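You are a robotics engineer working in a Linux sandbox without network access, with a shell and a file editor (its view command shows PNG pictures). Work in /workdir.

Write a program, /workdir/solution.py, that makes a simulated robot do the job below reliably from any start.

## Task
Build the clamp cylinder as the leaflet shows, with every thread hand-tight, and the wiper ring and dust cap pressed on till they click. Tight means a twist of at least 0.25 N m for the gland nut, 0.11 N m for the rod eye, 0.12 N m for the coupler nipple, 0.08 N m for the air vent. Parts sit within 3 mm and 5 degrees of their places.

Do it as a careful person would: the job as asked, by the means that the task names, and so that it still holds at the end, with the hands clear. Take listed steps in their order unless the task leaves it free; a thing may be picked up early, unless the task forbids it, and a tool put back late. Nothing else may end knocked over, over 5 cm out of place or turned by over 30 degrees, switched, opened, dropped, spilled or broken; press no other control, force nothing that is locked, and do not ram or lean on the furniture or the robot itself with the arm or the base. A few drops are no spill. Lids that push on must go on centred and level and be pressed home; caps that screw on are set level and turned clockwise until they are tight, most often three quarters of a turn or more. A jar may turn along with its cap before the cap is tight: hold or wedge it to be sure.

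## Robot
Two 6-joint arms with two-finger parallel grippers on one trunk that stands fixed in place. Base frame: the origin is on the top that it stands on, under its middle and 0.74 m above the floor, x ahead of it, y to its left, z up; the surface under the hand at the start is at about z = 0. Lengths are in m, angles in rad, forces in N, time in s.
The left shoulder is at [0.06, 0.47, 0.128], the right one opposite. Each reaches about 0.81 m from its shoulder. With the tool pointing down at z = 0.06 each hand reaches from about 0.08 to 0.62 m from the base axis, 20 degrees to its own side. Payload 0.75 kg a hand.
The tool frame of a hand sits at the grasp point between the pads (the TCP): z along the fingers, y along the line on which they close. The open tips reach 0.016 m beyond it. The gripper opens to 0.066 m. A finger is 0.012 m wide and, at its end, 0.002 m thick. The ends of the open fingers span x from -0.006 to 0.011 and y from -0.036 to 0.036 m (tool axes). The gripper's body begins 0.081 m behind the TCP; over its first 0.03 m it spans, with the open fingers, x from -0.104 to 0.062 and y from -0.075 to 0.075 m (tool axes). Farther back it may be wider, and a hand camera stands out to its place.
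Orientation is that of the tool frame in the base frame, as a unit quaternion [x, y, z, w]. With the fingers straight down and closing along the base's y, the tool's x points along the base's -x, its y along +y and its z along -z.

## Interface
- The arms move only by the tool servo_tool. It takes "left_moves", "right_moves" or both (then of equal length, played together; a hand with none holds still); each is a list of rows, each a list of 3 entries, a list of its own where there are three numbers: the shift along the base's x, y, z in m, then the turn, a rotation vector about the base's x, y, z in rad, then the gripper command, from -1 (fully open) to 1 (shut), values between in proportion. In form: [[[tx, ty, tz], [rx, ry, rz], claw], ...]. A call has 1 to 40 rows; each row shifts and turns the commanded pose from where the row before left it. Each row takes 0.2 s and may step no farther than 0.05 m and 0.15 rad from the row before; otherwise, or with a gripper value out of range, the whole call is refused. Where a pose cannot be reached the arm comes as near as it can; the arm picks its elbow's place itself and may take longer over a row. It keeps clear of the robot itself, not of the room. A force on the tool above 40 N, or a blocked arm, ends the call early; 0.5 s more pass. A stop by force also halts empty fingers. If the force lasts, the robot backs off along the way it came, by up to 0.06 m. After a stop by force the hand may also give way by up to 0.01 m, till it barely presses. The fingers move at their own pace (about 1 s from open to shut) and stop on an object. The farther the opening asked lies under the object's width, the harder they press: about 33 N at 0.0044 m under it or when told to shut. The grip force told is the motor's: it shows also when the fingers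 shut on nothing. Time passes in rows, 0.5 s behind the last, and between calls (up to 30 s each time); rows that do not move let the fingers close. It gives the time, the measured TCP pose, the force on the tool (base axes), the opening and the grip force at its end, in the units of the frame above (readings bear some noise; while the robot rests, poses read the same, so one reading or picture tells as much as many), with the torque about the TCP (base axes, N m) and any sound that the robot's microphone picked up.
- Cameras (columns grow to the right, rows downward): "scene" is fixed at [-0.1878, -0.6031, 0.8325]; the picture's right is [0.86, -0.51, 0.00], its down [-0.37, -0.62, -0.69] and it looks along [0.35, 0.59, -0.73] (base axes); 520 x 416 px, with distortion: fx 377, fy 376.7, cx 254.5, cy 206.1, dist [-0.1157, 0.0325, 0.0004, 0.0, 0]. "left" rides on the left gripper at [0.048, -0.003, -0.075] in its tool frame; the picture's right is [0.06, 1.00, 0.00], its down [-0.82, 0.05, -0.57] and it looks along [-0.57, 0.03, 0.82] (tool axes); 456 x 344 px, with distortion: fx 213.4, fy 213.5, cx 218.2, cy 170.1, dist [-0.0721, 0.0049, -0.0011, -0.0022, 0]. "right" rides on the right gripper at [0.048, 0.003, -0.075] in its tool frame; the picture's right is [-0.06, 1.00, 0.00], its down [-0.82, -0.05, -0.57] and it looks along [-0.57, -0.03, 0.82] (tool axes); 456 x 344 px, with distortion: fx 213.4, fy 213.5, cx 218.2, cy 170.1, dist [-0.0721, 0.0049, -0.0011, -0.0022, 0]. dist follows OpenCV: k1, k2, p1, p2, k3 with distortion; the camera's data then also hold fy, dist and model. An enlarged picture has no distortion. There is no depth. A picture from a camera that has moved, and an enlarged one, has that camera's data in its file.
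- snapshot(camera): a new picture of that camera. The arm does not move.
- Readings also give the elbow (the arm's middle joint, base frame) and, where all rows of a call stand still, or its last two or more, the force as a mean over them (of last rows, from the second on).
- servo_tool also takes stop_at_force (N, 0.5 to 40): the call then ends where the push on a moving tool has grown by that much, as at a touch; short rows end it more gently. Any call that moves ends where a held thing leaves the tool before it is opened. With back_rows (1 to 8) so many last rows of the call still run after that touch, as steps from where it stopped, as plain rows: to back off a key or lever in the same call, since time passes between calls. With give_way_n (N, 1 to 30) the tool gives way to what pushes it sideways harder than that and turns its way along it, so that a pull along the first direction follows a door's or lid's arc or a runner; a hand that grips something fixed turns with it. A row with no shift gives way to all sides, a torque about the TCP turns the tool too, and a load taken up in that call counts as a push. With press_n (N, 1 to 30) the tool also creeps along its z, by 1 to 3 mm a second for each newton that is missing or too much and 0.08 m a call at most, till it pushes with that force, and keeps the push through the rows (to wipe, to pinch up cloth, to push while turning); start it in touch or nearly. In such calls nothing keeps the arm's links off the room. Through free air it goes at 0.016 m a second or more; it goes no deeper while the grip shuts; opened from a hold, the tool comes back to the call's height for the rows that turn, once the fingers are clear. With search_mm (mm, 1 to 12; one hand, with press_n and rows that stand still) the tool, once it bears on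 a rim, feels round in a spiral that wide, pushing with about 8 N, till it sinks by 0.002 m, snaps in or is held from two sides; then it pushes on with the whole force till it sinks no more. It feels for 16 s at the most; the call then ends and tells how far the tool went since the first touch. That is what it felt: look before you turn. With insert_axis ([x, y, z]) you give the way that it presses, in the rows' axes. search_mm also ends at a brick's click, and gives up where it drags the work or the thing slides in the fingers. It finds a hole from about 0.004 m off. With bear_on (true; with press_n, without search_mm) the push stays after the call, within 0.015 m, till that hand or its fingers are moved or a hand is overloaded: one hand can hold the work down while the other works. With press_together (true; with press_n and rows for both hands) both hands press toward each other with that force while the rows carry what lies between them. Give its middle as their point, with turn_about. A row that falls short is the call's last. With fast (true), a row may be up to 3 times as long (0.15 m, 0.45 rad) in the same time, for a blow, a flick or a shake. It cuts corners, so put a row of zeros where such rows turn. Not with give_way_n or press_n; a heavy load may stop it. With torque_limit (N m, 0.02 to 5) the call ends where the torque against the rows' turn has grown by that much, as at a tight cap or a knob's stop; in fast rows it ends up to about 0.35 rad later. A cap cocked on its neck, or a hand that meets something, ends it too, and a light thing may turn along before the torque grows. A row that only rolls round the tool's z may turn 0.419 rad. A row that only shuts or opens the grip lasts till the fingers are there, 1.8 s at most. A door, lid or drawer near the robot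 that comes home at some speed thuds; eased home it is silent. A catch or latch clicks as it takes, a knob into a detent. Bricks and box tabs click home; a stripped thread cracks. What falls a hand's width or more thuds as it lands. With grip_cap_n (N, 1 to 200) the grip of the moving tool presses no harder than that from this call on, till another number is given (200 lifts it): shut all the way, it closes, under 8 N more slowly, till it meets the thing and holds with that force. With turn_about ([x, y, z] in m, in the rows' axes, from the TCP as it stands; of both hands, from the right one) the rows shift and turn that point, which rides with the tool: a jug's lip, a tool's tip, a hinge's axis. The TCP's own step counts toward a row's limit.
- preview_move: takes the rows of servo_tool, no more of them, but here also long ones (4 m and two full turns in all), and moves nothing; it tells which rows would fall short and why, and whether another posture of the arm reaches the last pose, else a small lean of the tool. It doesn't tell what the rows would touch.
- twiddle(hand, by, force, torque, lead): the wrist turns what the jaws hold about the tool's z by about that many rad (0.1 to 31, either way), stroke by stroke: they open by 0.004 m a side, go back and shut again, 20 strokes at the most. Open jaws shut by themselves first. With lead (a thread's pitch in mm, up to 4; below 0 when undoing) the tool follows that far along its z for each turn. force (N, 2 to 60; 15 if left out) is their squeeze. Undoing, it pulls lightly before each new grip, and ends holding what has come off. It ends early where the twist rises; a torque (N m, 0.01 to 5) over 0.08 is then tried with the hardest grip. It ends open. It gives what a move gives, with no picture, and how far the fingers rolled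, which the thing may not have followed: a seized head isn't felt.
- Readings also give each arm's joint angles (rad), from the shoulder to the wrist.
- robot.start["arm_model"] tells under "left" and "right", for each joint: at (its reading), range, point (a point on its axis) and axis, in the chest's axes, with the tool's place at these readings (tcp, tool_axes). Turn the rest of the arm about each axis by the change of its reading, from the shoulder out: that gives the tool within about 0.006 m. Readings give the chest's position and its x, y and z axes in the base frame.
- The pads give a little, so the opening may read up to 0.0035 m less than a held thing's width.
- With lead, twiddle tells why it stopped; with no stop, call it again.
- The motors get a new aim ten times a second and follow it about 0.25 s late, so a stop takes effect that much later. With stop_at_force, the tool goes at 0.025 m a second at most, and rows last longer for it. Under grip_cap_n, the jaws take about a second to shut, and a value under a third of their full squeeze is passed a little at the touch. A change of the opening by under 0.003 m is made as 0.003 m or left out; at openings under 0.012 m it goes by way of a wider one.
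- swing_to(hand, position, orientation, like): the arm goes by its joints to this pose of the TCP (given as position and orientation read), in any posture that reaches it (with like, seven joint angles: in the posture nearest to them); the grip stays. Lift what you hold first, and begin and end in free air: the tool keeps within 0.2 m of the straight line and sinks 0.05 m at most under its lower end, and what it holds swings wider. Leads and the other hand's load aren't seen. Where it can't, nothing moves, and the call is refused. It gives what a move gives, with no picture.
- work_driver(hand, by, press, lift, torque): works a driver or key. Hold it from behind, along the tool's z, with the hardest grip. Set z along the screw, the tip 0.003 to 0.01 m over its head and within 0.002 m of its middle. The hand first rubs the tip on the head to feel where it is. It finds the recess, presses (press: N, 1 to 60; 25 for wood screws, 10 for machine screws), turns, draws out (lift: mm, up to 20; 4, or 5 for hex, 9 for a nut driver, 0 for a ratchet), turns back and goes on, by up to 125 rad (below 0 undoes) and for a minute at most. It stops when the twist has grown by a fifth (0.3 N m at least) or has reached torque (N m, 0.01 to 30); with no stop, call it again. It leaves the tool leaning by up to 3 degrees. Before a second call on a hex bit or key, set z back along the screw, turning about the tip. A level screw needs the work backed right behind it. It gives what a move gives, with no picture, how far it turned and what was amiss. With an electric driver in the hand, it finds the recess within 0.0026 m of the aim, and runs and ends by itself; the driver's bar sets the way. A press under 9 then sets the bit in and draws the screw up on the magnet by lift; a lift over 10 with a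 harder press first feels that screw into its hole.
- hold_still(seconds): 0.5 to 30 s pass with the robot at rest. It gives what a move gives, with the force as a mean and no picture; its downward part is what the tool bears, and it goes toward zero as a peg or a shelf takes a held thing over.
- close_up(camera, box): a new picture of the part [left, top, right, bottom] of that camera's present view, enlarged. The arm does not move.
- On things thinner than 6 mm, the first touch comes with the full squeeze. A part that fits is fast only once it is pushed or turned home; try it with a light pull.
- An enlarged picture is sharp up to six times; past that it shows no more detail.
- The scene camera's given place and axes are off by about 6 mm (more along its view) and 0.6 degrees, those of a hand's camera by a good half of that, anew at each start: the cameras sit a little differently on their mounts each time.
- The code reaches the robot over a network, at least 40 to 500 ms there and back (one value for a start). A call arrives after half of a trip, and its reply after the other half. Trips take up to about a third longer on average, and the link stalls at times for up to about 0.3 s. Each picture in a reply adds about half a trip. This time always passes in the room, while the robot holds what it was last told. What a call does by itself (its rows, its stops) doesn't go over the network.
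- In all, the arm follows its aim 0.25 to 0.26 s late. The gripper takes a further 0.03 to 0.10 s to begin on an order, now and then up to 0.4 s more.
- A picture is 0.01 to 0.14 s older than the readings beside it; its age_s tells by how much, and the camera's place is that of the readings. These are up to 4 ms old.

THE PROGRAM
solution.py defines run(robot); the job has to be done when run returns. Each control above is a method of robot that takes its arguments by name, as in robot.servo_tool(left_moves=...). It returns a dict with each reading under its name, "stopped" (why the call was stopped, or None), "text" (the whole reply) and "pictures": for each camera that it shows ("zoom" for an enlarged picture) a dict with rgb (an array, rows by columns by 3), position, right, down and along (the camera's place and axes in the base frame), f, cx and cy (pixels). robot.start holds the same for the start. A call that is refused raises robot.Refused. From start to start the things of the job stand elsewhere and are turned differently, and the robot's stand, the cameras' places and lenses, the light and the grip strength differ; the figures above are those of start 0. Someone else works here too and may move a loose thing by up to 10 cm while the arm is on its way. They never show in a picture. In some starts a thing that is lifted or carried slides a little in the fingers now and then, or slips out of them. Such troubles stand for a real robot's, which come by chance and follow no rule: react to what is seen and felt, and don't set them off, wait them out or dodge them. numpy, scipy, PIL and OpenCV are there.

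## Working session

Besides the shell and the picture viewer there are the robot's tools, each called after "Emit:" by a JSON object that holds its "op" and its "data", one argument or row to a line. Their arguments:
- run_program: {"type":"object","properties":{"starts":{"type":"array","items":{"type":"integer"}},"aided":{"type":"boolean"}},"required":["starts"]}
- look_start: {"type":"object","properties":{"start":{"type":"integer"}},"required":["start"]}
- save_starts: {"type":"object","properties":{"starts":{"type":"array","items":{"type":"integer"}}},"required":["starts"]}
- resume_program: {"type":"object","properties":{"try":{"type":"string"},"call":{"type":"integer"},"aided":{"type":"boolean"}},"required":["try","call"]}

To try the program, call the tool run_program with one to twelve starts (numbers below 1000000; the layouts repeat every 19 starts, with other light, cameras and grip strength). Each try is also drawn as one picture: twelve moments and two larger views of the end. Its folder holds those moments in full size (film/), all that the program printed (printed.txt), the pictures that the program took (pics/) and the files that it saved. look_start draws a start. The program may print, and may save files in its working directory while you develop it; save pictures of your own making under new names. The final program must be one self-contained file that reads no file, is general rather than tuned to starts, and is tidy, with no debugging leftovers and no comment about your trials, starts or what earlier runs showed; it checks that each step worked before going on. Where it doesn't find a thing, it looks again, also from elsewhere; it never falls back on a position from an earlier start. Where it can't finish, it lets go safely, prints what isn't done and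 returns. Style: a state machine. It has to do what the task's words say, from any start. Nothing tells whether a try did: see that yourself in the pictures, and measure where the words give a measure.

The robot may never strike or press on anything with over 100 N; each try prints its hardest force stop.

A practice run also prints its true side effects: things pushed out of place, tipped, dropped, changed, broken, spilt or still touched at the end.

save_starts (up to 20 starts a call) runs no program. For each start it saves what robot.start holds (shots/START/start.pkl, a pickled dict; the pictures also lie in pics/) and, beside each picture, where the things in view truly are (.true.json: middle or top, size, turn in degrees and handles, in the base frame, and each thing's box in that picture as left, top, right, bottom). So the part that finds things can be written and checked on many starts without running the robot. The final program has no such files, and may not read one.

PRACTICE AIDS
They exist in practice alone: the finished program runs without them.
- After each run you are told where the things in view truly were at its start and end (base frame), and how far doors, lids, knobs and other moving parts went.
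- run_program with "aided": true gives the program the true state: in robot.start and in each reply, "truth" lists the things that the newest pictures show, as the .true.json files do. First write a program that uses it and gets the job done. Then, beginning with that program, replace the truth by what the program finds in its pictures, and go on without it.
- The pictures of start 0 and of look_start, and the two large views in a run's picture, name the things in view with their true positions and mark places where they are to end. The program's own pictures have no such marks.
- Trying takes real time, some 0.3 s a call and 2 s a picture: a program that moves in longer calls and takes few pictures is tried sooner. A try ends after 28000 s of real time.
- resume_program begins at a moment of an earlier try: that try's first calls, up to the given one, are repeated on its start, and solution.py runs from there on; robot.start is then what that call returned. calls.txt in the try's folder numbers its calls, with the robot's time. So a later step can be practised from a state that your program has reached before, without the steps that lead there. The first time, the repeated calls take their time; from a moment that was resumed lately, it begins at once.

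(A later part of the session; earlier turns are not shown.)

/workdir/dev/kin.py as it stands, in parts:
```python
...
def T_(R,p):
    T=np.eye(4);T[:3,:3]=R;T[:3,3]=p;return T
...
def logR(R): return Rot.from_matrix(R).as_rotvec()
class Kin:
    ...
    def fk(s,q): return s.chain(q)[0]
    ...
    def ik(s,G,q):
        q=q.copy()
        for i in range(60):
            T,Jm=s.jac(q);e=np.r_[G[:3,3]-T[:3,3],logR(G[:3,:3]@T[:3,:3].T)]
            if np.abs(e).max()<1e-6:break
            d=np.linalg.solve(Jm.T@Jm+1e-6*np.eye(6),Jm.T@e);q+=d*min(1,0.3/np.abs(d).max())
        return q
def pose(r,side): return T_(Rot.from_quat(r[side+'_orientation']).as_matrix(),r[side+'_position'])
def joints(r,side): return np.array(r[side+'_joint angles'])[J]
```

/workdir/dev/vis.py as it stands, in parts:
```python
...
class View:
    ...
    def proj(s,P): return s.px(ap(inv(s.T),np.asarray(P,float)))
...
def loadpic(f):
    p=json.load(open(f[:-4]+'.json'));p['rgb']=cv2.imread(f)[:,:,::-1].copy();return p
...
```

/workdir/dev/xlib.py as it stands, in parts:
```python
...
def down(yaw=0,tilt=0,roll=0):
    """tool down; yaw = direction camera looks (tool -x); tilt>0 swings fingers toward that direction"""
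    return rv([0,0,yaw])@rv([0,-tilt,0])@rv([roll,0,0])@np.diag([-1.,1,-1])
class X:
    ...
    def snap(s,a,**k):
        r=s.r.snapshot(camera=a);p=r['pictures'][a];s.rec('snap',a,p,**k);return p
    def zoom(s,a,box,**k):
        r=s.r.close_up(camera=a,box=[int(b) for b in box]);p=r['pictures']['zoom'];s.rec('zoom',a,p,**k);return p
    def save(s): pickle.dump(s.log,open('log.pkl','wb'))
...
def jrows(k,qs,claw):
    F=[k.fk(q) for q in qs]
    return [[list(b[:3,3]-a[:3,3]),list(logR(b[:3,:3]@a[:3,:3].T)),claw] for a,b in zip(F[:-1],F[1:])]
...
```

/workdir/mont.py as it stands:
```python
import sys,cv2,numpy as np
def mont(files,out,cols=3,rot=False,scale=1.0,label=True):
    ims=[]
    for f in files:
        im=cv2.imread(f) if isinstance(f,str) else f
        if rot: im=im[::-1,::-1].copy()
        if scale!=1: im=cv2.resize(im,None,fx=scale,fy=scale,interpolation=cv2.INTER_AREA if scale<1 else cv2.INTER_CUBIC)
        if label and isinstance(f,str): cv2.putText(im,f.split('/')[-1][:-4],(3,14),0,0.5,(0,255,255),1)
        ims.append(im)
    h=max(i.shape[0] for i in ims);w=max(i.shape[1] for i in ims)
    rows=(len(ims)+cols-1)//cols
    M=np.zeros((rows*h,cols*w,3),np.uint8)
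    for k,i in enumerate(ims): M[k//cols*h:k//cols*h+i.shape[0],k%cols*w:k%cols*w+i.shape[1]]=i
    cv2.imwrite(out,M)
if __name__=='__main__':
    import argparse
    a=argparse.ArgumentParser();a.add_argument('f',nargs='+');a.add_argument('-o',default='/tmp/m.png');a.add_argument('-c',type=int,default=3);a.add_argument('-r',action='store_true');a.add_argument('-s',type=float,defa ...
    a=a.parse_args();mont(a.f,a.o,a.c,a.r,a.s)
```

```bash
cd /workdir; cat > /tmp/a.py <<'E'
import sys; sys.path.insert(0,'/workdir/dev')
from xlib import *
np.set_printoptions(precision=1,linewidth=220)
L=pickle.load(open('runs/008_start0/log.pkl','rb'))
for tag,qc,q,r in L[:45]: print('%-5s'%tag,(qc['left']-q['left'])*1e3,(qc['right']-q['right'])*1e3)
for s in (0,2,3):
    L=pickle.load(open(f'runs/008_start{s}/log.pkl','rb'))
    for o in (0,45):
        for a in('left','right'):
            e=np.array([(l[1][a]-l[2][a])*1e3 for l in L[o:o+45]])
            print(s,o,a,'slow up',e[32],'slow dn',e[22],'| big up',(e[33]+e[39])/2,'dn',(e[35]+e[37])/2)
E
python3 /tmp/a.py
```

```text
go    [ 0.7 -5.3  6.9  5.6 -3.8 -1.7] [ -0.1  -2.8  25.4  -2.4 -18.6   2.3]
still [ 0.8 -4.9  6.1  5.7 -2.7 -1.6] [ -0.1  -1.8  23.9  -2.1 -17.9   2.3]
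tri   [ 2.4 -0.9  7.6  6.   0.1 -2.9] [  4.    4.   20.9   1.8 -14.4   6.3]
tri   [5.8 3.1 7.1 1.7 1.3 1.5] [  7.4   7.2  19.8  -1.6 -11.8  10.3]
tri   [4.8 7.4 4.6 5.9 2.6 0.1] [  6.7  11.9  18.1   2.7 -13.5   7.3]
tri   [ 1.5  6.5  8.5  6.5 -4.1  4.2] [  7.6  15.7  15.1  -0.7 -12.5   7.5]
tri   [ 3.6 10.6  5.   6.6  1.9  3.5] [ 0.4 19.9 13.2  2.1 -9.9 -0.7]
tri   [ 0.8  6.6  8.7  8.6 -1.2 -1.4] [  2.9  19.4  12.9   2.1 -11.6   1.4]
tri   [5.3 9.7 7.6 2.5 0.9 2.4] [ 5.8 23.1 10.4 -1.4 -7.5  4.5]
tri   [ 0.9  6.   3.1  3.  -1.7 -3.8] [  0.4  15.6   6.4   0.  -10.6  -1.4]
tri   [-3.2  0.9  0.2  6.3 -3.5 -7.8] [ -3.3  11.7   2.2  -0.7 -10.7  -3.8]
tri   [-7.3 -2.7 -4.2  4.4 -2.8 -6.3] [-3.5  7.5 -1.3 -1.9 -9.  -4.2]
tri   [-9.5 -5.4 -8.2  2.3 -4.3 -5.1] [ -0.8   3.3  -2.2  -4.6 -13.4  -1.7]
tri   [-10.1  -7.   -1.9   3.3  -7.9  -3.7] [  0.5   0.7  -3.4  -6.8 -10.2  -0.7]
tri   [-9.3 -6.7 -6.1  2.  -5.5 -2.8] [-3.9  1.7 -3.6 -2.6 -9.6 -4.4]
tri   [-9.2 -4.4 -7.9  5.3 -1.2 -6.4] [ -2.1  -0.1  -0.3  -6.9 -11.3  -1.6]
tri   [-11.8  -6.   -8.3   5.4  -0.9  -7. ] [ -3.1  -0.1  -4.2  -3.4 -10.5  -1.5]
tri   [-9.8 -7.8 -5.8  4.5 -5.5 -3. ] [-3.9  2.6 -5.4 -1.2 -8.  -0.5]
tri   [-3.1 -4.9 -8.8  0.8 -2.  -2.5] [ -0.5  -0.3   1.   -4.8 -14.5   2.6]
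tri   [-7.4 -3.5 -9.3  1.7 -1.7 -3.4] [ -3.1   0.6   0.6  -1.7 -15.5   1.2]
tri   [-6.7 -5.8 -7.8 -0.2 -2.8 -0.5] [ -2.2   4.8  -1.1  -2.2 -10.2   1.4]
tri   [-5.7 -8.2 -7.  -2.4 -2.9 -2.7] [ 1.1  5.  -3.9 -4.6 -9.   6. ]
tri   [ -8.2  -3.5 -10.7   5.6   3.   -3.3] [ 1.3  3.3 -3.3 -4.4 -9.6  7.2]
tri   [-4.5  0.5 -7.3  7.5  4.1  0.7] [ 5.2  7.3  3.7 -2.4 -8.9  6.4]
tri   [-1.   4.6 -2.3  6.9  2.5  4.2] [ 9.4 11.5  7.5 -0.2 -8.3 10.5]
tri   [3.2 8.8 0.2 6.1 5.6 7.1] [ 5.7 15.4 11.8  3.4 -7.9  5.4]
tri   [ 3.8 11.5  0.6  3.4  5.   5.3] [ 8.3 19.  11.7  0.7 -6.9  5.9]
tri   [-1.  13.   0.8  7.3  3.5 -2.5] [ 8.8 18.6 13.   1.4 -8.7  6.4]
tri   [ 3.1 11.9  2.4  2.2  3.8  1.6] [  6.3  15.4  14.7   1.4 -11.5   3.2]
tri   [5.9 9.5 1.6 3.7 4.3 2.2] [ 8.8 19.5 10.  -1.1 -7.3  5.3]
tri   [3.4 7.5 4.9 6.7 1.7 4.1] [  9.   18.3  14.7  -2.2 -11.9   4.5]
tri   [ 4.2 11.3 -1.7  3.7  6.   1.1] [ 3.8 17.  12.9  1.1 -8.5 -1.7]
tri   [ 0.9 10.4  2.3  7.3  4.2 -3.9] [ 6.7 21.2  9.6 -1.1 -4.7  2.1]
big   [ 2.7 -3.9 17.5  7.2 -6.8  4.3] [  5.3   7.6  18.8   6.6 -10.9  -0.4]
still [ 3.  -1.6 13.1  6.9 -7.   2.4] [  5.2   7.5  18.1   4.4 -16.1  -0.9]
big   [-9.2 10.5 -7.6  0.8 -6.5 -6.7] [ -1.   12.3   3.   -3.5 -18.2  -3.8]
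still [-9.7 10.2 -6.7  2.1 -4.3 -4.8] [ -1.   11.5   4.4  -1.9 -18.2  -1.8]
big   [ -6.8  12.3 -14.9  -1.4  -1.4   1.2] [ -2.6  14.9  -5.7  -7.  -11.8  -3.3]
still [ -6.1   9.5 -12.9  -1.3  -0.9   2.9] [ -2.8  13.6  -4.1  -5.6 -12.2  -3.8]
big   [-1.5 -0.5  6.9  7.2  1.  -4.8] [ 7.8  2.5 18.9  3.3 -9.4  7.5]
still [-1.4  0.1  5.2  5.7  1.  -4.8] [  7.8   2.5  18.5   2.5 -11.1   7.5]
big   [ 4.9  0.4  5.5  5.3 -0.5 -1.7] [ 5.   5.8 13.2  2.4 -9.7  2.3]
still [ 4.7  0.8  5.1  4.6 -1.9 -1.7] [  5.    5.6  13.5   2.4 -11.1   2.3]
big   [-10.5   8.9  -7.2   3.5  -4.2  -3.8] [ -6.1  16.8  -2.4  -1.4 -15.   -6.8]
still [-10.4   9.   -7.    3.6  -4.2  -3.7] [ -6.   16.1  -0.9  -1.3 -15.1  -6.8]
0 0 left slow up [ 0.9 10.4  2.3  7.3  4.2 -3.9] slow dn [ -8.2  -3.5 -10.7   5.6   3.   -3.3] | big up [ 0.6 -2.2 12.2  7.2 -2.9 -0.2] dn [ -8.   11.4 -11.2  -0.3  -4.   -2.8]
0 0 right slow up [ 6.7 21.2  9.6 -1.1 -4.7  2.1] slow dn [ 1.3  3.3 -3.3 -4.4 -9.6  7.2] | big up [  6.6   5.   18.9   4.9 -10.1   3.6] dn [ -1.8  13.6  -1.3  -5.3 -15.   -3.5]
0 45 left slow up [ 3.2 10.2 12.4  2.6 -1.5 -0.2] slow dn [-4.7 -7.3 -0.6 -3.2 -3.6 -0.4] | big up [ 2.4 -2.7 13.3  5.1 -1.   3.2] dn [ -6.3  10.6 -12.1  -3.4   0.   -0.3]
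0 45 right slow up [ 2.1 16.1 -6.2 10.5  6.7 -2.6] slow dn [ -4.5 -14.9 -11.3   0.9  -0.2  -3.7] | big up [ -3.6 -10.3   0.6  15.1   6.7   0.7] dn [ -5.   11.6 -18.    1.7  -2.4  -8. ]
2 0 left slow up [ 5.  21.   8.6  2.4 -4.7  7.7] slow dn [ -5.    4.8  -6.   -3.1 -12.8  -4.1] | big up [-0.8  7.8 15.1  2.7 -9.4 -1.6] dn [ -4.4  15.5  -5.3  -7.8 -11.9  -2.3]
2 0 right slow up [ 8.2  8.7 14.3 -1.3 -4.6 10.4] slow dn [-3.6 -4.9 -3.9 -4.3 -4.3 -1.4] | big up [ 0.9 -6.1 13.6  6.2  0.3  2.2] dn [ -9.9   4.    0.5  -2.5 -11.  -10.2]
2 45 left slow up [  1.8  15.7  20.6   3.6 -12.3   5.2] slow dn [  3.8   0.1   4.1  -8.5 -14.9   7.3] | big up [ -2.7   6.3  21.6   3.5 -13.3  -3.4] dn [ -2.1  12.5   2.9  -6.  -19.2  -3.5]
2 45 right slow up [1.7 5.1 0.5 5.6 1.9 4.5] slow dn [ -8.5 -19.9 -10.2   4.2  -0.6  -5.2] | big up [ -2.  -19.6  11.9  11.5  -1.6   2.9] dn [ -4.5   5.4 -14.6   3.   -2.2  -5.5]
3 0 left slow up [-2.6  4.5  9.6  9.8  4.7 -4.5] slow dn [-5.9 -9.  -9.8  0.4 -0.7 -6.2] | big up [-2.2 -3.5  8.4  8.   0.1 -1.2] dn [ -4.2   9.8 -11.4  -0.   -7.5  -5. ]
3 0 right slow up [  4.9  20.6  16.3   1.  -11.8   4.1] slow dn [-5.9  5.3 -3.9 -7.1 -9.6  0.5] | big up [  5.8  11.4  19.3   3.8 -18.3   8.4] dn [ -3.8  20.    2.2  -9.  -19.3   1.1]
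3 45 left slow up [-1.1  9.4 10.   7.7 -1.7  2.8] slow dn [-8.5 -9.5 -0.1  2.3 -5.  -4.5] | big up [-6.7 -5.  18.1  9.5 -2.4 -3.6] dn [-8.4  5.6 -4.4 -2.9 -8.2 -8.1]
3 45 right slow up [ 0.4 14.2 -1.8  9.7  3.5 -0.8] slow dn [ -9.  -12.2  -5.    3.3  -0.2  -3.5] | big up [ -0.8 -19.7  20.9  12.1  -6.9   4.5] dn [ -8.7   6.2  -0.9   3.6 -11.1  -8.1]
```

```bash
cd /workdir; cat > /tmp/a.py <<'E'
import sys; sys.path.insert(0,'/workdir/dev')
from xlib import *
np.set_printoptions(precision=1,linewidth=220)
L=pickle.load(open('runs/008_start0/log.pkl','rb'))
k=Kin(pickle.load(open('shots/0/start.pkl','rb')),'right');a='right'
for A,B in zip(L[1:33],L[2:34]):
    C0,C1=k.fk(A[1][a]),k.fk(B[1][a]);T0,T1=pose(A[3],a),pose(B[3],a)
    print((C1-C0)[:3,3]*1e3,logR(C1[:3,:3]@C0[:3,:3].T)*1e3,'got',(T1-T0)[:3,3]*1e3,logR(T1[:3,:3]@T0[:3,:3].T)*1e3,'dq',(B[2][a]-A[2][a])*1e3,np.array(B[3]['right_ft_force']),B[3]['time'])
E
python3 /tmp/a.py
```

```text
[-2.3  0.3 -2.3] [-6.5 10.8 -0.2] got [-1.1 -1.3 -1.5] [-6.  6.  0.] dq [-0.1 -1.8  6.9  0.1  0.5 -0. ] [4.  3.4 3. ] 5.5
[-2.3  0.3 -2.3] [-6.6 10.8 -0.2] got [-2.1  0.2 -1.8] [-0. 10.  0.] dq [0.6 0.7 5.1 7.5 1.4 0.1] [3.4 3.  2. ] 6.3
[-2.4  0.2 -2.3] [-6.7 10.7 -0.2] got [-2.6 -1.1 -1.5] [-8.   6.  -1.9] dq [ 4.7 -0.6  5.7 -0.3  5.7  6.9] [2.5 1.7 2.5] 7.1
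[-2.4  0.2 -2.3] [-6.8 10.7 -0.2] got [-3.2  0.  -2.1] [-4. 12. -0.] dq [3.1 0.2 7.  7.4 3.  3.8] [1.4 1.  2.9] 8.1
[-2.4  0.2 -2.2] [-6.9 10.6 -0.3] got [-3.6  1.  -1.6] [-6.   4.  -1.9] dq [11.3 -0.3  5.9  1.3  1.4 12.2] [0.6 0.1 2.4] 8.9
[-2.4  0.2 -2.2] [-6.9 10.6 -0.3] got [-2.  -0.6 -2.4] [-8. 14.  0.] dq [1.5 4.5 4.3 4.  5.7 1.9] [1.2 0.1 1.1] 9.8
[-2.4  0.1 -2.2] [-7.  10.5 -0.3] got [-2.3  0.2 -1.9] [-2.  10.1 -0.1] dq [ 1.1  0.3  6.5  7.5 -0.2  1. ] [1.3 0.6 2.4] 10.6
[ 2.4 -0.1  2.2] [  7.  -10.5   0.3] got [ 0.8 -0.1 -1. ] [-4.  -2.   0.1] dq [ 1.4  3.5 -0.  -5.4 -0.9  1.9] [ 0.6 -0.2  0.3] 11.4
[ 2.4 -0.2  2.2] [  6.9 -10.6   0.3] got [ 1.   0.1 -0.1] [ 0.  -6.1  0.1] dq [-0.2 -0.   0.2 -3.3 -3.9 -1.6] [0.5 1.2 0.1] 12.2
[ 2.4 -0.2  2.2] [  6.9 -10.6   0.3] got [ 2.2 -0.1  0. ] [ 4. -6.  2.] dq [-3.8  0.2 -0.5 -2.8 -5.7 -3.5] [ 0.4  1.  -1.6] 13.1
[ 2.4 -0.2  2.3] [  6.8 -10.7   0.2] got [ 2.  -0.9  0.8] [ 2. -2. -2.] dq [-6.8  0.2 -3.1 -1.3  0.4 -6.5] [-2.4 -0.3 -3.9] 13.9
[ 2.4 -0.2  2.3] [  6.7 -10.7   0.2] got [2.7 0.3 1.1] [  6. -10.  -0.] dq [-5.2 -1.4 -2.8 -1.8 -7.2 -5. ] [-0.2  0.7 -3.2] 14.8
[ 2.3 -0.3  2.3] [  6.6 -10.8   0.2] got [2.  0.  2.5] [  6. -12.   2.] dq [ 0.4 -5.  -3.8 -8.2 -4.6 -0.3] [-1.  -0.4 -3.5] 15.7
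[ 2.3 -0.3  2.3] [  6.5 -10.8   0.2] got [2.4 0.4 2.8] [10.  -8.  -0.1] dq [-5.8 -2.2 -7.3  0.3 -2.3 -6.8] [-1.3 -0.3 -3.3] 16.6
[ 2.3 -0.3  2.4] [  6.4 -10.9   0.2] got [ 2.2 -1.1  1.2] [  0. -12.   2.] dq [-3.  -4.  -0.1 -7.5 -4.8 -4.1] [-0.3 -0.5 -3.4] 17.4
[ 2.3 -0.4  2.4] [  6.3 -10.9   0.2] got [ 2.4 -0.4  2.7] [ 10. -16.   2.] dq [-3.2 -6.7 -2.8 -6.2 -6.6 -5. ] [-1.5  0.6 -3.1] 18.3
[ 2.3 -0.4  2.4] [  6.3 -11.    0.1] got [ 2.7 -0.4  3.5] [ 6. -6.  0.] dq [ -7.4  -1.1 -10.5  -0.4   2.6  -7.1] [-1.1  0.1 -3.1] 19.1
[ 2.3 -0.4  2.5] [  6.2 -11.    0.1] got [ 1.9 -0.6  2.6] [  4. -14.  -0.] dq [-1.4 -4.9 -3.6 -7.1 -3.  -2.6] [-1.6 -0.8 -3. ] 19.9
[ 2.3 -0.4  2.5] [  6.1 -11.1   0.1] got [ 2.7 -0.3  3.2] [ 12.  -14.    0.1] dq [-4.9 -8.2 -2.3 -3.4 -9.4 -4.2] [ 1.3  0.6 -2. ] 20.8
[ 2.2 -0.5  2.5] [  6.  -11.1   0.1] got [ 2.3 -1.   1.6] [  6. -10.   0.] dq [-7.3 -4.2 -1.2 -1.6 -5.2 -8.7] [ 0.1 -0.5 -2.9] 21.6
[ 2.2 -0.5  2.5] [  5.9 -11.2   0.1] got [ 2.4 -0.5  2.2] [  4.  -10.    1.9] dq [-4.2 -2.3 -4.6 -4.3 -3.4 -5.2] [ 0.1  0.  -3.7] 22.4
[-2.2  0.5 -2.5] [-5.9 11.2 -0.1] got [-0.3  0.3  0.9] [ 2.1  2.1 -3.9] dq [ 0.1  0.  -3.   2.1  3.3  4.8] [ 0.7  0.9 -0.7] 23.3
[-2.2  0.5 -2.5] [-6.  11.1 -0.1] got [-0.7 -0.4  0. ] [-2.  4.  0.] dq [-0.2 -0.2  0.1  1.8  3.4 -0.1] [ 0.9 -1.4 -1. ] 24.1
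[-2.3  0.4 -2.5] [-6.1 11.1 -0.1] got [-2.2  1.2  0. ] [-1.9  2.  -2. ] dq [ 7.7  0.1 -0.3  0.4  3.6  9.1] [2.8 2.  1.9] 24.9
[-2.3  0.4 -2.5] [-6.2 11.  -0.1] got [-2.1  0.1 -1.5] [-0.  12.   0.2] dq [1.4 0.4 4.2 6.7 3.  3.5] [0.8 1.1 2.7] 25.7
[-2.3  0.4 -2.4] [-6.3 11.  -0.1] got [-2.2  0.2 -2.1] [-7.9 10.  -2. ] dq [3.5 4.4 2.7 3.3 5.8 3.5] [ 0.8 -0.5  2.5] 26.6
[-2.3  0.4 -2.4] [-6.3 10.9 -0.2] got [-2.7  1.  -2.9] [-7.9 14.  -2. ] dq [6.5 7.2 2.3 4.1 6.8 7.3] [ 0.  -0.2  0.3] 27.4
[-2.3  0.3 -2.4] [-6.4 10.9 -0.2] got [-2.4 -0.2 -2.6] [-2.  10.   0.1] dq [ 1.5 -0.1  8.7  6.5 -0.2  1.9] [1.2 0.5 3.2] 28.2
[-2.3  0.3 -2.3] [-6.5 10.8 -0.2] got [-2.3  0.7 -1.3] [-8.  12.   0.1] dq [ 3.9  5.2 -0.7  5.1  8.6  4.7] [ 0.5 -0.7  2. ] 29.0
[-2.3  0.3 -2.3] [-6.6 10.8 -0.2] got [-2.7  1.2 -3.3] [-8. 10. -2.] dq [ 9.2  5.3  5.8  0.7  0.5 10.2] [1.  0.  2.8] 29.9
[-2.4  0.2 -2.3] [-6.7 10.7 -0.2] got [-2.2 -0.3 -2.1] [-2.  8.  0.] dq [ 1.1 -0.3  7.3  6.2  0.2  0.2] [0.7 1.4 2.6] 30.8
[-65.5  -9.8 -11. ] [-70.2 165.1  -2.9] got [-63.2  -8.2 -13. ] [-79.6 168.5   0.6] dq [101.3 -36.3  90.8  92.4 106.2 102.6] [2.2 2.6 1.3] 32.1
```

```bash
cd /workdir
cat > solution.py <<'E'
import sys; sys.path.insert(0,'/workdir/dev')
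from xlib import *
from vis import View
def run(robot):
    x=X(robot); a='right';k=x.kin[a]
    v=View(robot.start['pictures']['scene'])
    qc=joints(x.last,a)
    def go(G,claw):
        nonlocal qc
        q=k.ik(G,qc);n=int(np.abs(q-qc).max()/0.07)+2
        x.last=robot.servo_tool(right_moves=jrows(k,np.linspace(qc,q,n+1),claw)+[[[0,0,0],[0,0,0],claw]]*4);qc=q
        print(x.last['stopped'],x.last['right_finger_gap'],x.last['right_grip_force'])
    p=np.array([0.2,-0.22,0.16]);d=p-v.T[:3,3];az=np.arctan2(d[1],d[0])
    for yaw,claw in((az,-1),(az,1),(az+np.pi/2,-1),(az+np.pi/2,0)):
        go(T_(down(yaw),p),claw);u=v.proj(p+[0,0,0.1])
        x.zoom('scene',[u[0]-110,u[1]-88,u[0]+110,u[1]+88]);x.log[-1]['T']=pose(x.last,a)
        x.snap(a)
    x.save()
E
```

```text
(no output)
```

Emit:
{"op": "run_program", "data": {
  "starts": [1]
}}

```text
start 1: the program ran to its end; ended at 22 s after 12 calls; force stops 0; side effects: none; picture: runs/009_start1/film.png
truly, at the start (base frame, m): cylinder body middle [0.425, -0.159, 0.056], turned 62.0 degrees; piston rod middle [0.196, 0.27, 0.08], turned 32.0 degrees; stop tube middle [0.181, -0.031, 0.015], turned -26.0 degrees; return spring middle [0.02, 0.154, 0.027], turned 31.0 degrees; guide bush middle [0.278, 0.397, 0.011], turned 74.0 degrees; rod seal middle [0.078, 0.144, 0.004], turned -89.0 degrees; coupler nipple middle [0.251, 0.066, 0.011], turned 114.0 degrees; air vent middle [0.139, -0.128, 0.009], turned 122.0 degrees; dust cap middle [0.177, -0.309, 0.011], turned -146.0 degrees; gland nut middle [0.239, -0.109, 0.02], turned 86.0 degrees; wiper ring middle [0.205, -0.437, 0.006], turned -74.0 degrees; rod eye middle [0.02, -0.19, 0.011], turned 79.0 degrees; leaflet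 middle [0.471, 0.235, 0.133], turned -89.0 degrees; fitting holder middle [0.1, -0.225, 0.01], turned -90.0 degrees
truly, at the end (base frame, m): cylinder body middle [0.425, -0.159, 0.056], turned 62.0 degrees; piston rod middle [0.196, 0.27, 0.08], turned 32.0 degrees; stop tube middle [0.181, -0.031, 0.015], turned -26.0 degrees; return spring middle [0.02, 0.154, 0.027], turned 31.0 degrees; guide bush middle [0.278, 0.397, 0.011], turned 74.0 degrees; rod seal middle [0.078, 0.144, 0.004], turned -89.0 degrees; coupler nipple middle [0.251, 0.066, 0.011], turned 114.0 degrees; air vent middle [0.139, -0.128, 0.009], turned 122.0 degrees; dust cap middle [0.177, -0.309, 0.011], turned -146.0 degrees; gland nut middle [0.239, -0.109, 0.02], turned 86.0 degrees; wiper ring middle [0.205, -0.437, 0.006], turned -74.0 degrees; rod eye middle [0.02, -0.19, 0.011], turned 79.0 degrees; fitting holder middle [0.1, -0.225, 0.01], turned -90.0 degrees; leaflet middle [0.471, 0.235, 0.133], turned -89.0 degrees
None 0.0659 0.1
None 0.0 24.5
None 0.0659 0.1
None 0.0331 0.0
```

```bash
cd /workdir; cat >> dev/shapefit.py <<'E'
def rect(v,o,ex,ey,w,h,s=10,grid=5):
    X,Y=np.meshgrid((np.arange(int(w*s))/s-w/2)*1e-3,(h/2-np.arange(int(h*s))/s)*1e-3)
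    uv=v.proj(np.array(o)+X[...,None]*ex+Y[...,None]*ey).astype(np.float32)
    im=cv2.remap(v.rgb[:,:,::-1].copy(),uv[...,0],uv[...,1],cv2.INTER_CUBIC)
    o=im.copy()
    for k in range(0,w,grid): cv2.line(o,(int(k*s),0),(int(k*s),int(h*s)),(255,255,0),1)
    for k in range(0,h,grid): cv2.line(o,(0,int(k*s)),(int(w*s),int(k*s)),(255,255,0),1)
    return cv2.addWeighted(im,.7,o,.3,0)
E
cat > /tmp/a.py <<'E'
import sys; sys.path.insert(0,'/workdir/dev')
from shapefit import *
import pickle
L=pickle.load(open('runs/009_start1/log.pkl','rb'));ims=[]
for i,e in enumerate([e for e in L if e['kind']=='zoom']):
    v=View(e['pic']);v.rgb=(255*(v.rgb/255.)**.5).astype(np.uint8);T=e['T'];ex=T[:3,1] if i<2 else T[:3,0]
    ims.append(rect(v,T[:3,3]-T[:3,2]*0.11,ex,-T[:3,2],240,300,2,20))
ims+=[e['pic']['rgb'][:,:,::-1].copy() for e in L if e['kind']=='snap']
mont(ims,'/tmp/a.png',4)
# pole and leaflet from the scene pictures
ims=[]
for s in (6,18,9):
    v=View(loadpic(f'shots/{s}/pics/000_scene.png'))
    ims.append(rect(v,[0,0,.25],np.array([1.,0,0]),np.array([0,0,1.]),600,600,1,50))
mont(ims,'/tmp/b.png',3)
E
python3 /tmp/a.py
```

```text
(no output)
```

View /tmp/a.png

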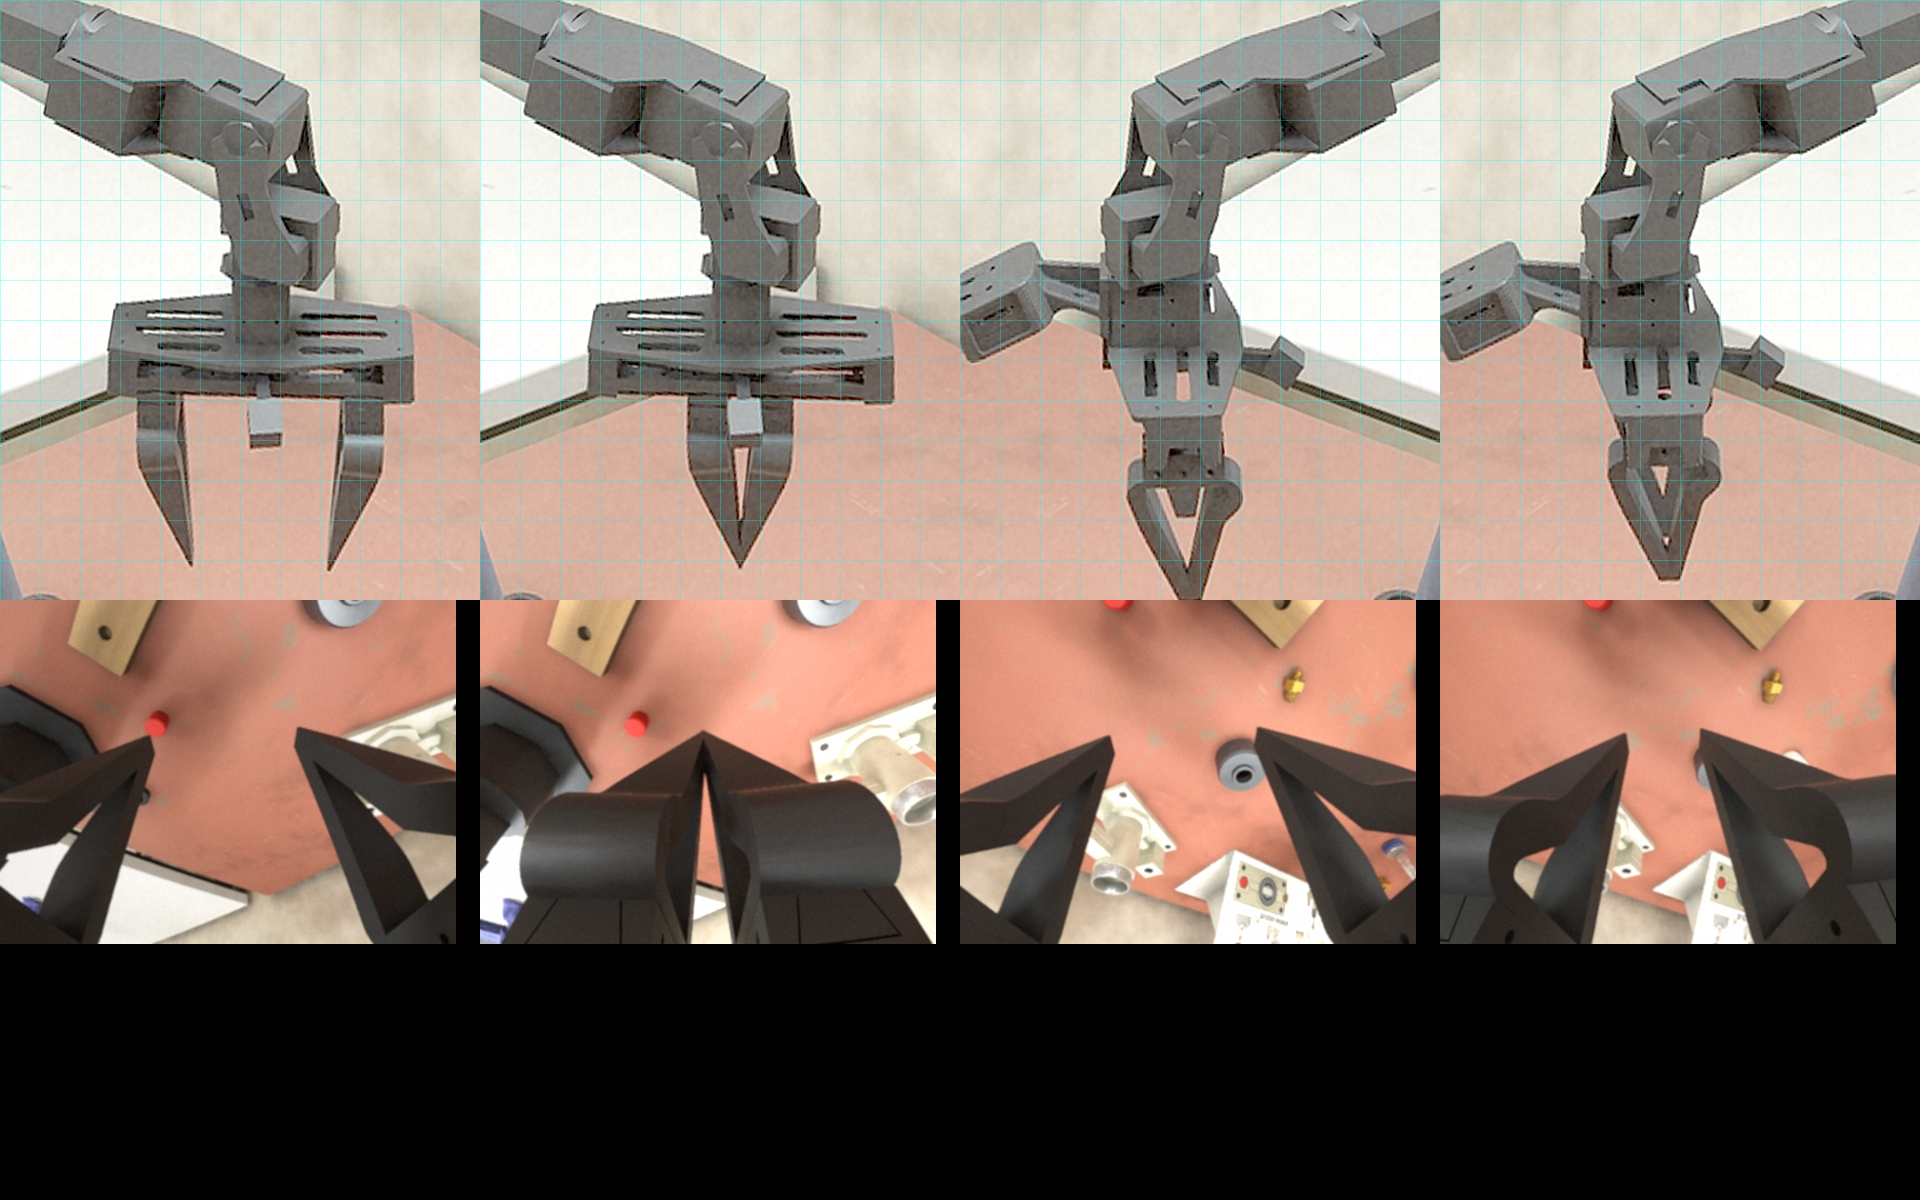

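View /tmp/b.png

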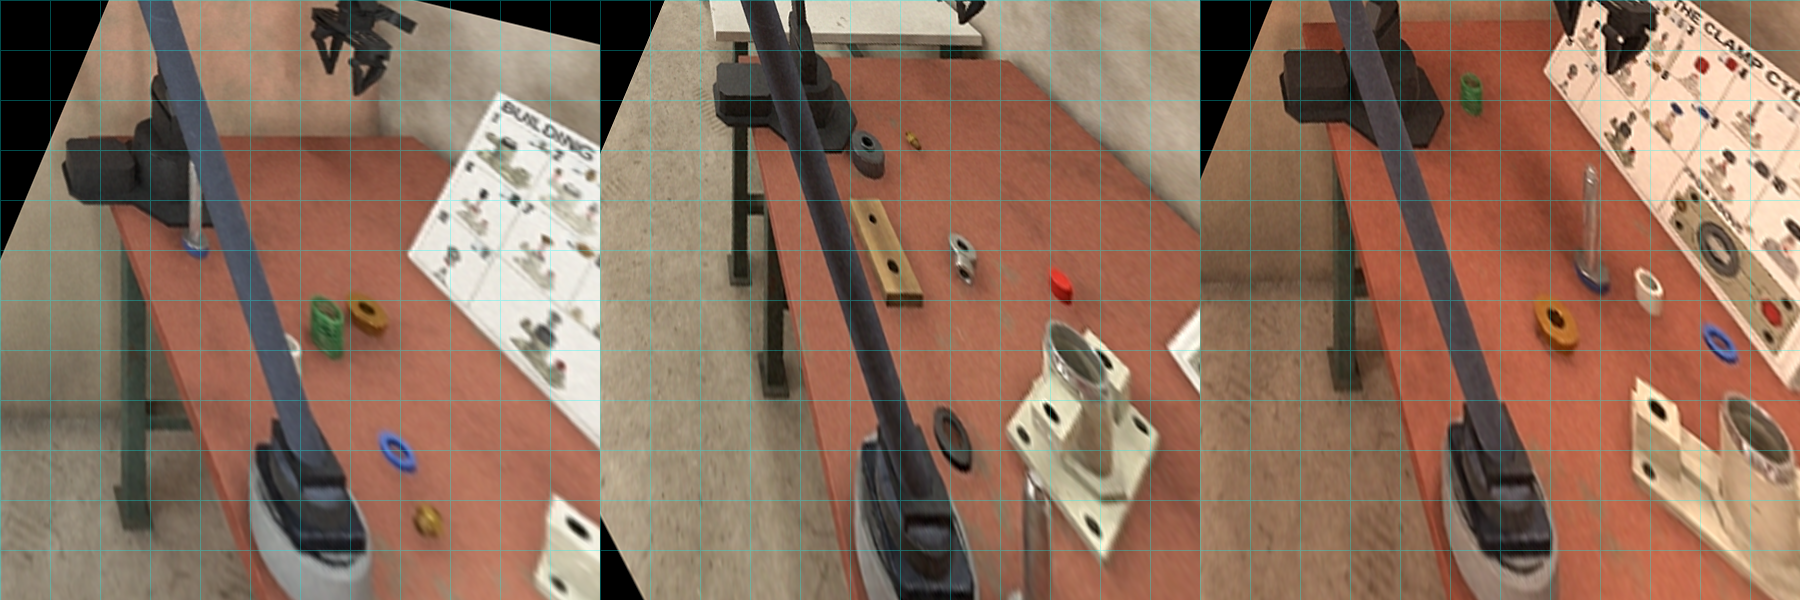

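```bash
cd /workdir && ls -la && ls dev runs && wc -l dev/*.py && cat solution.py
```

```text
total 40
drwxr-xr-x  7 agent agent 4096 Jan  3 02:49 .
drwxr-xr-x 22 root  root  4096 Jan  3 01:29 ..
drwxr-xr-x  3 agent agent 4096 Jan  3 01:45 dev
-rw-r--r--  1 agent agent 1041 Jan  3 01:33 mont.py
drwxr-xr-x  2 agent agent 4096 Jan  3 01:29 pics
drwxr-xr-x 12 agent agent 4096 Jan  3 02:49 runs
drwxr-xr-x 21 agent agent 4096 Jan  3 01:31 shots
-rw-r--r--  1 agent agent  818 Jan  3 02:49 solution.py
drwxr-xr-x  3 agent agent 4096 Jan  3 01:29 start0
dev:
__pycache__
kin.py
shapefit.py
shapes.py
vis.py
xlib.py

runs:
002_start1
003_start1
004_start0
005_start0
006_start0
007_start0
008_start0
008_start2
008_start3
009_start1
   34 dev/kin.py
   50 dev/shapefit.py
   16 dev/shapes.py
  123 dev/vis.py
   59 dev/xlib.py
  282 total
import sys; sys.path.insert(0,'/workdir/dev')
from xlib import *
from vis import View
def run(robot):
    x=X(robot); a='right';k=x.kin[a]
    v=View(robot.start['pictures']['scene'])
    qc=joints(x.last,a)
    def go(G,claw):
        nonlocal qc
        q=k.ik(G,qc);n=int(np.abs(q-qc).max()/0.07)+2
        x.last=robot.servo_tool(right_moves=jrows(k,np.linspace(qc,q,n+1),claw)+[[[0,0,0],[0,0,0],claw]]*4);qc=q
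        print(x.last['stopped'],x.last['right_finger_gap'],x.last['right_grip_force'])
    p=np.array([0.2,-0.22,0.16]);d=p-v.T[:3,3];az=np.arctan2(d[1],d[0])
    for yaw,claw in((az,-1),(az,1),(az+np.pi/2,-1),(az+np.pi/2,0)):
        go(T_(down(yaw),p),claw);u=v.proj(p+[0,0,0.1])
        x.zoom('scene',[u[0]-110,u[1]-88,u[0]+110,u[1]+88]);x.log[-1]['T']=pose(x.last,a)
        x.snap(a)
    x.save()
```

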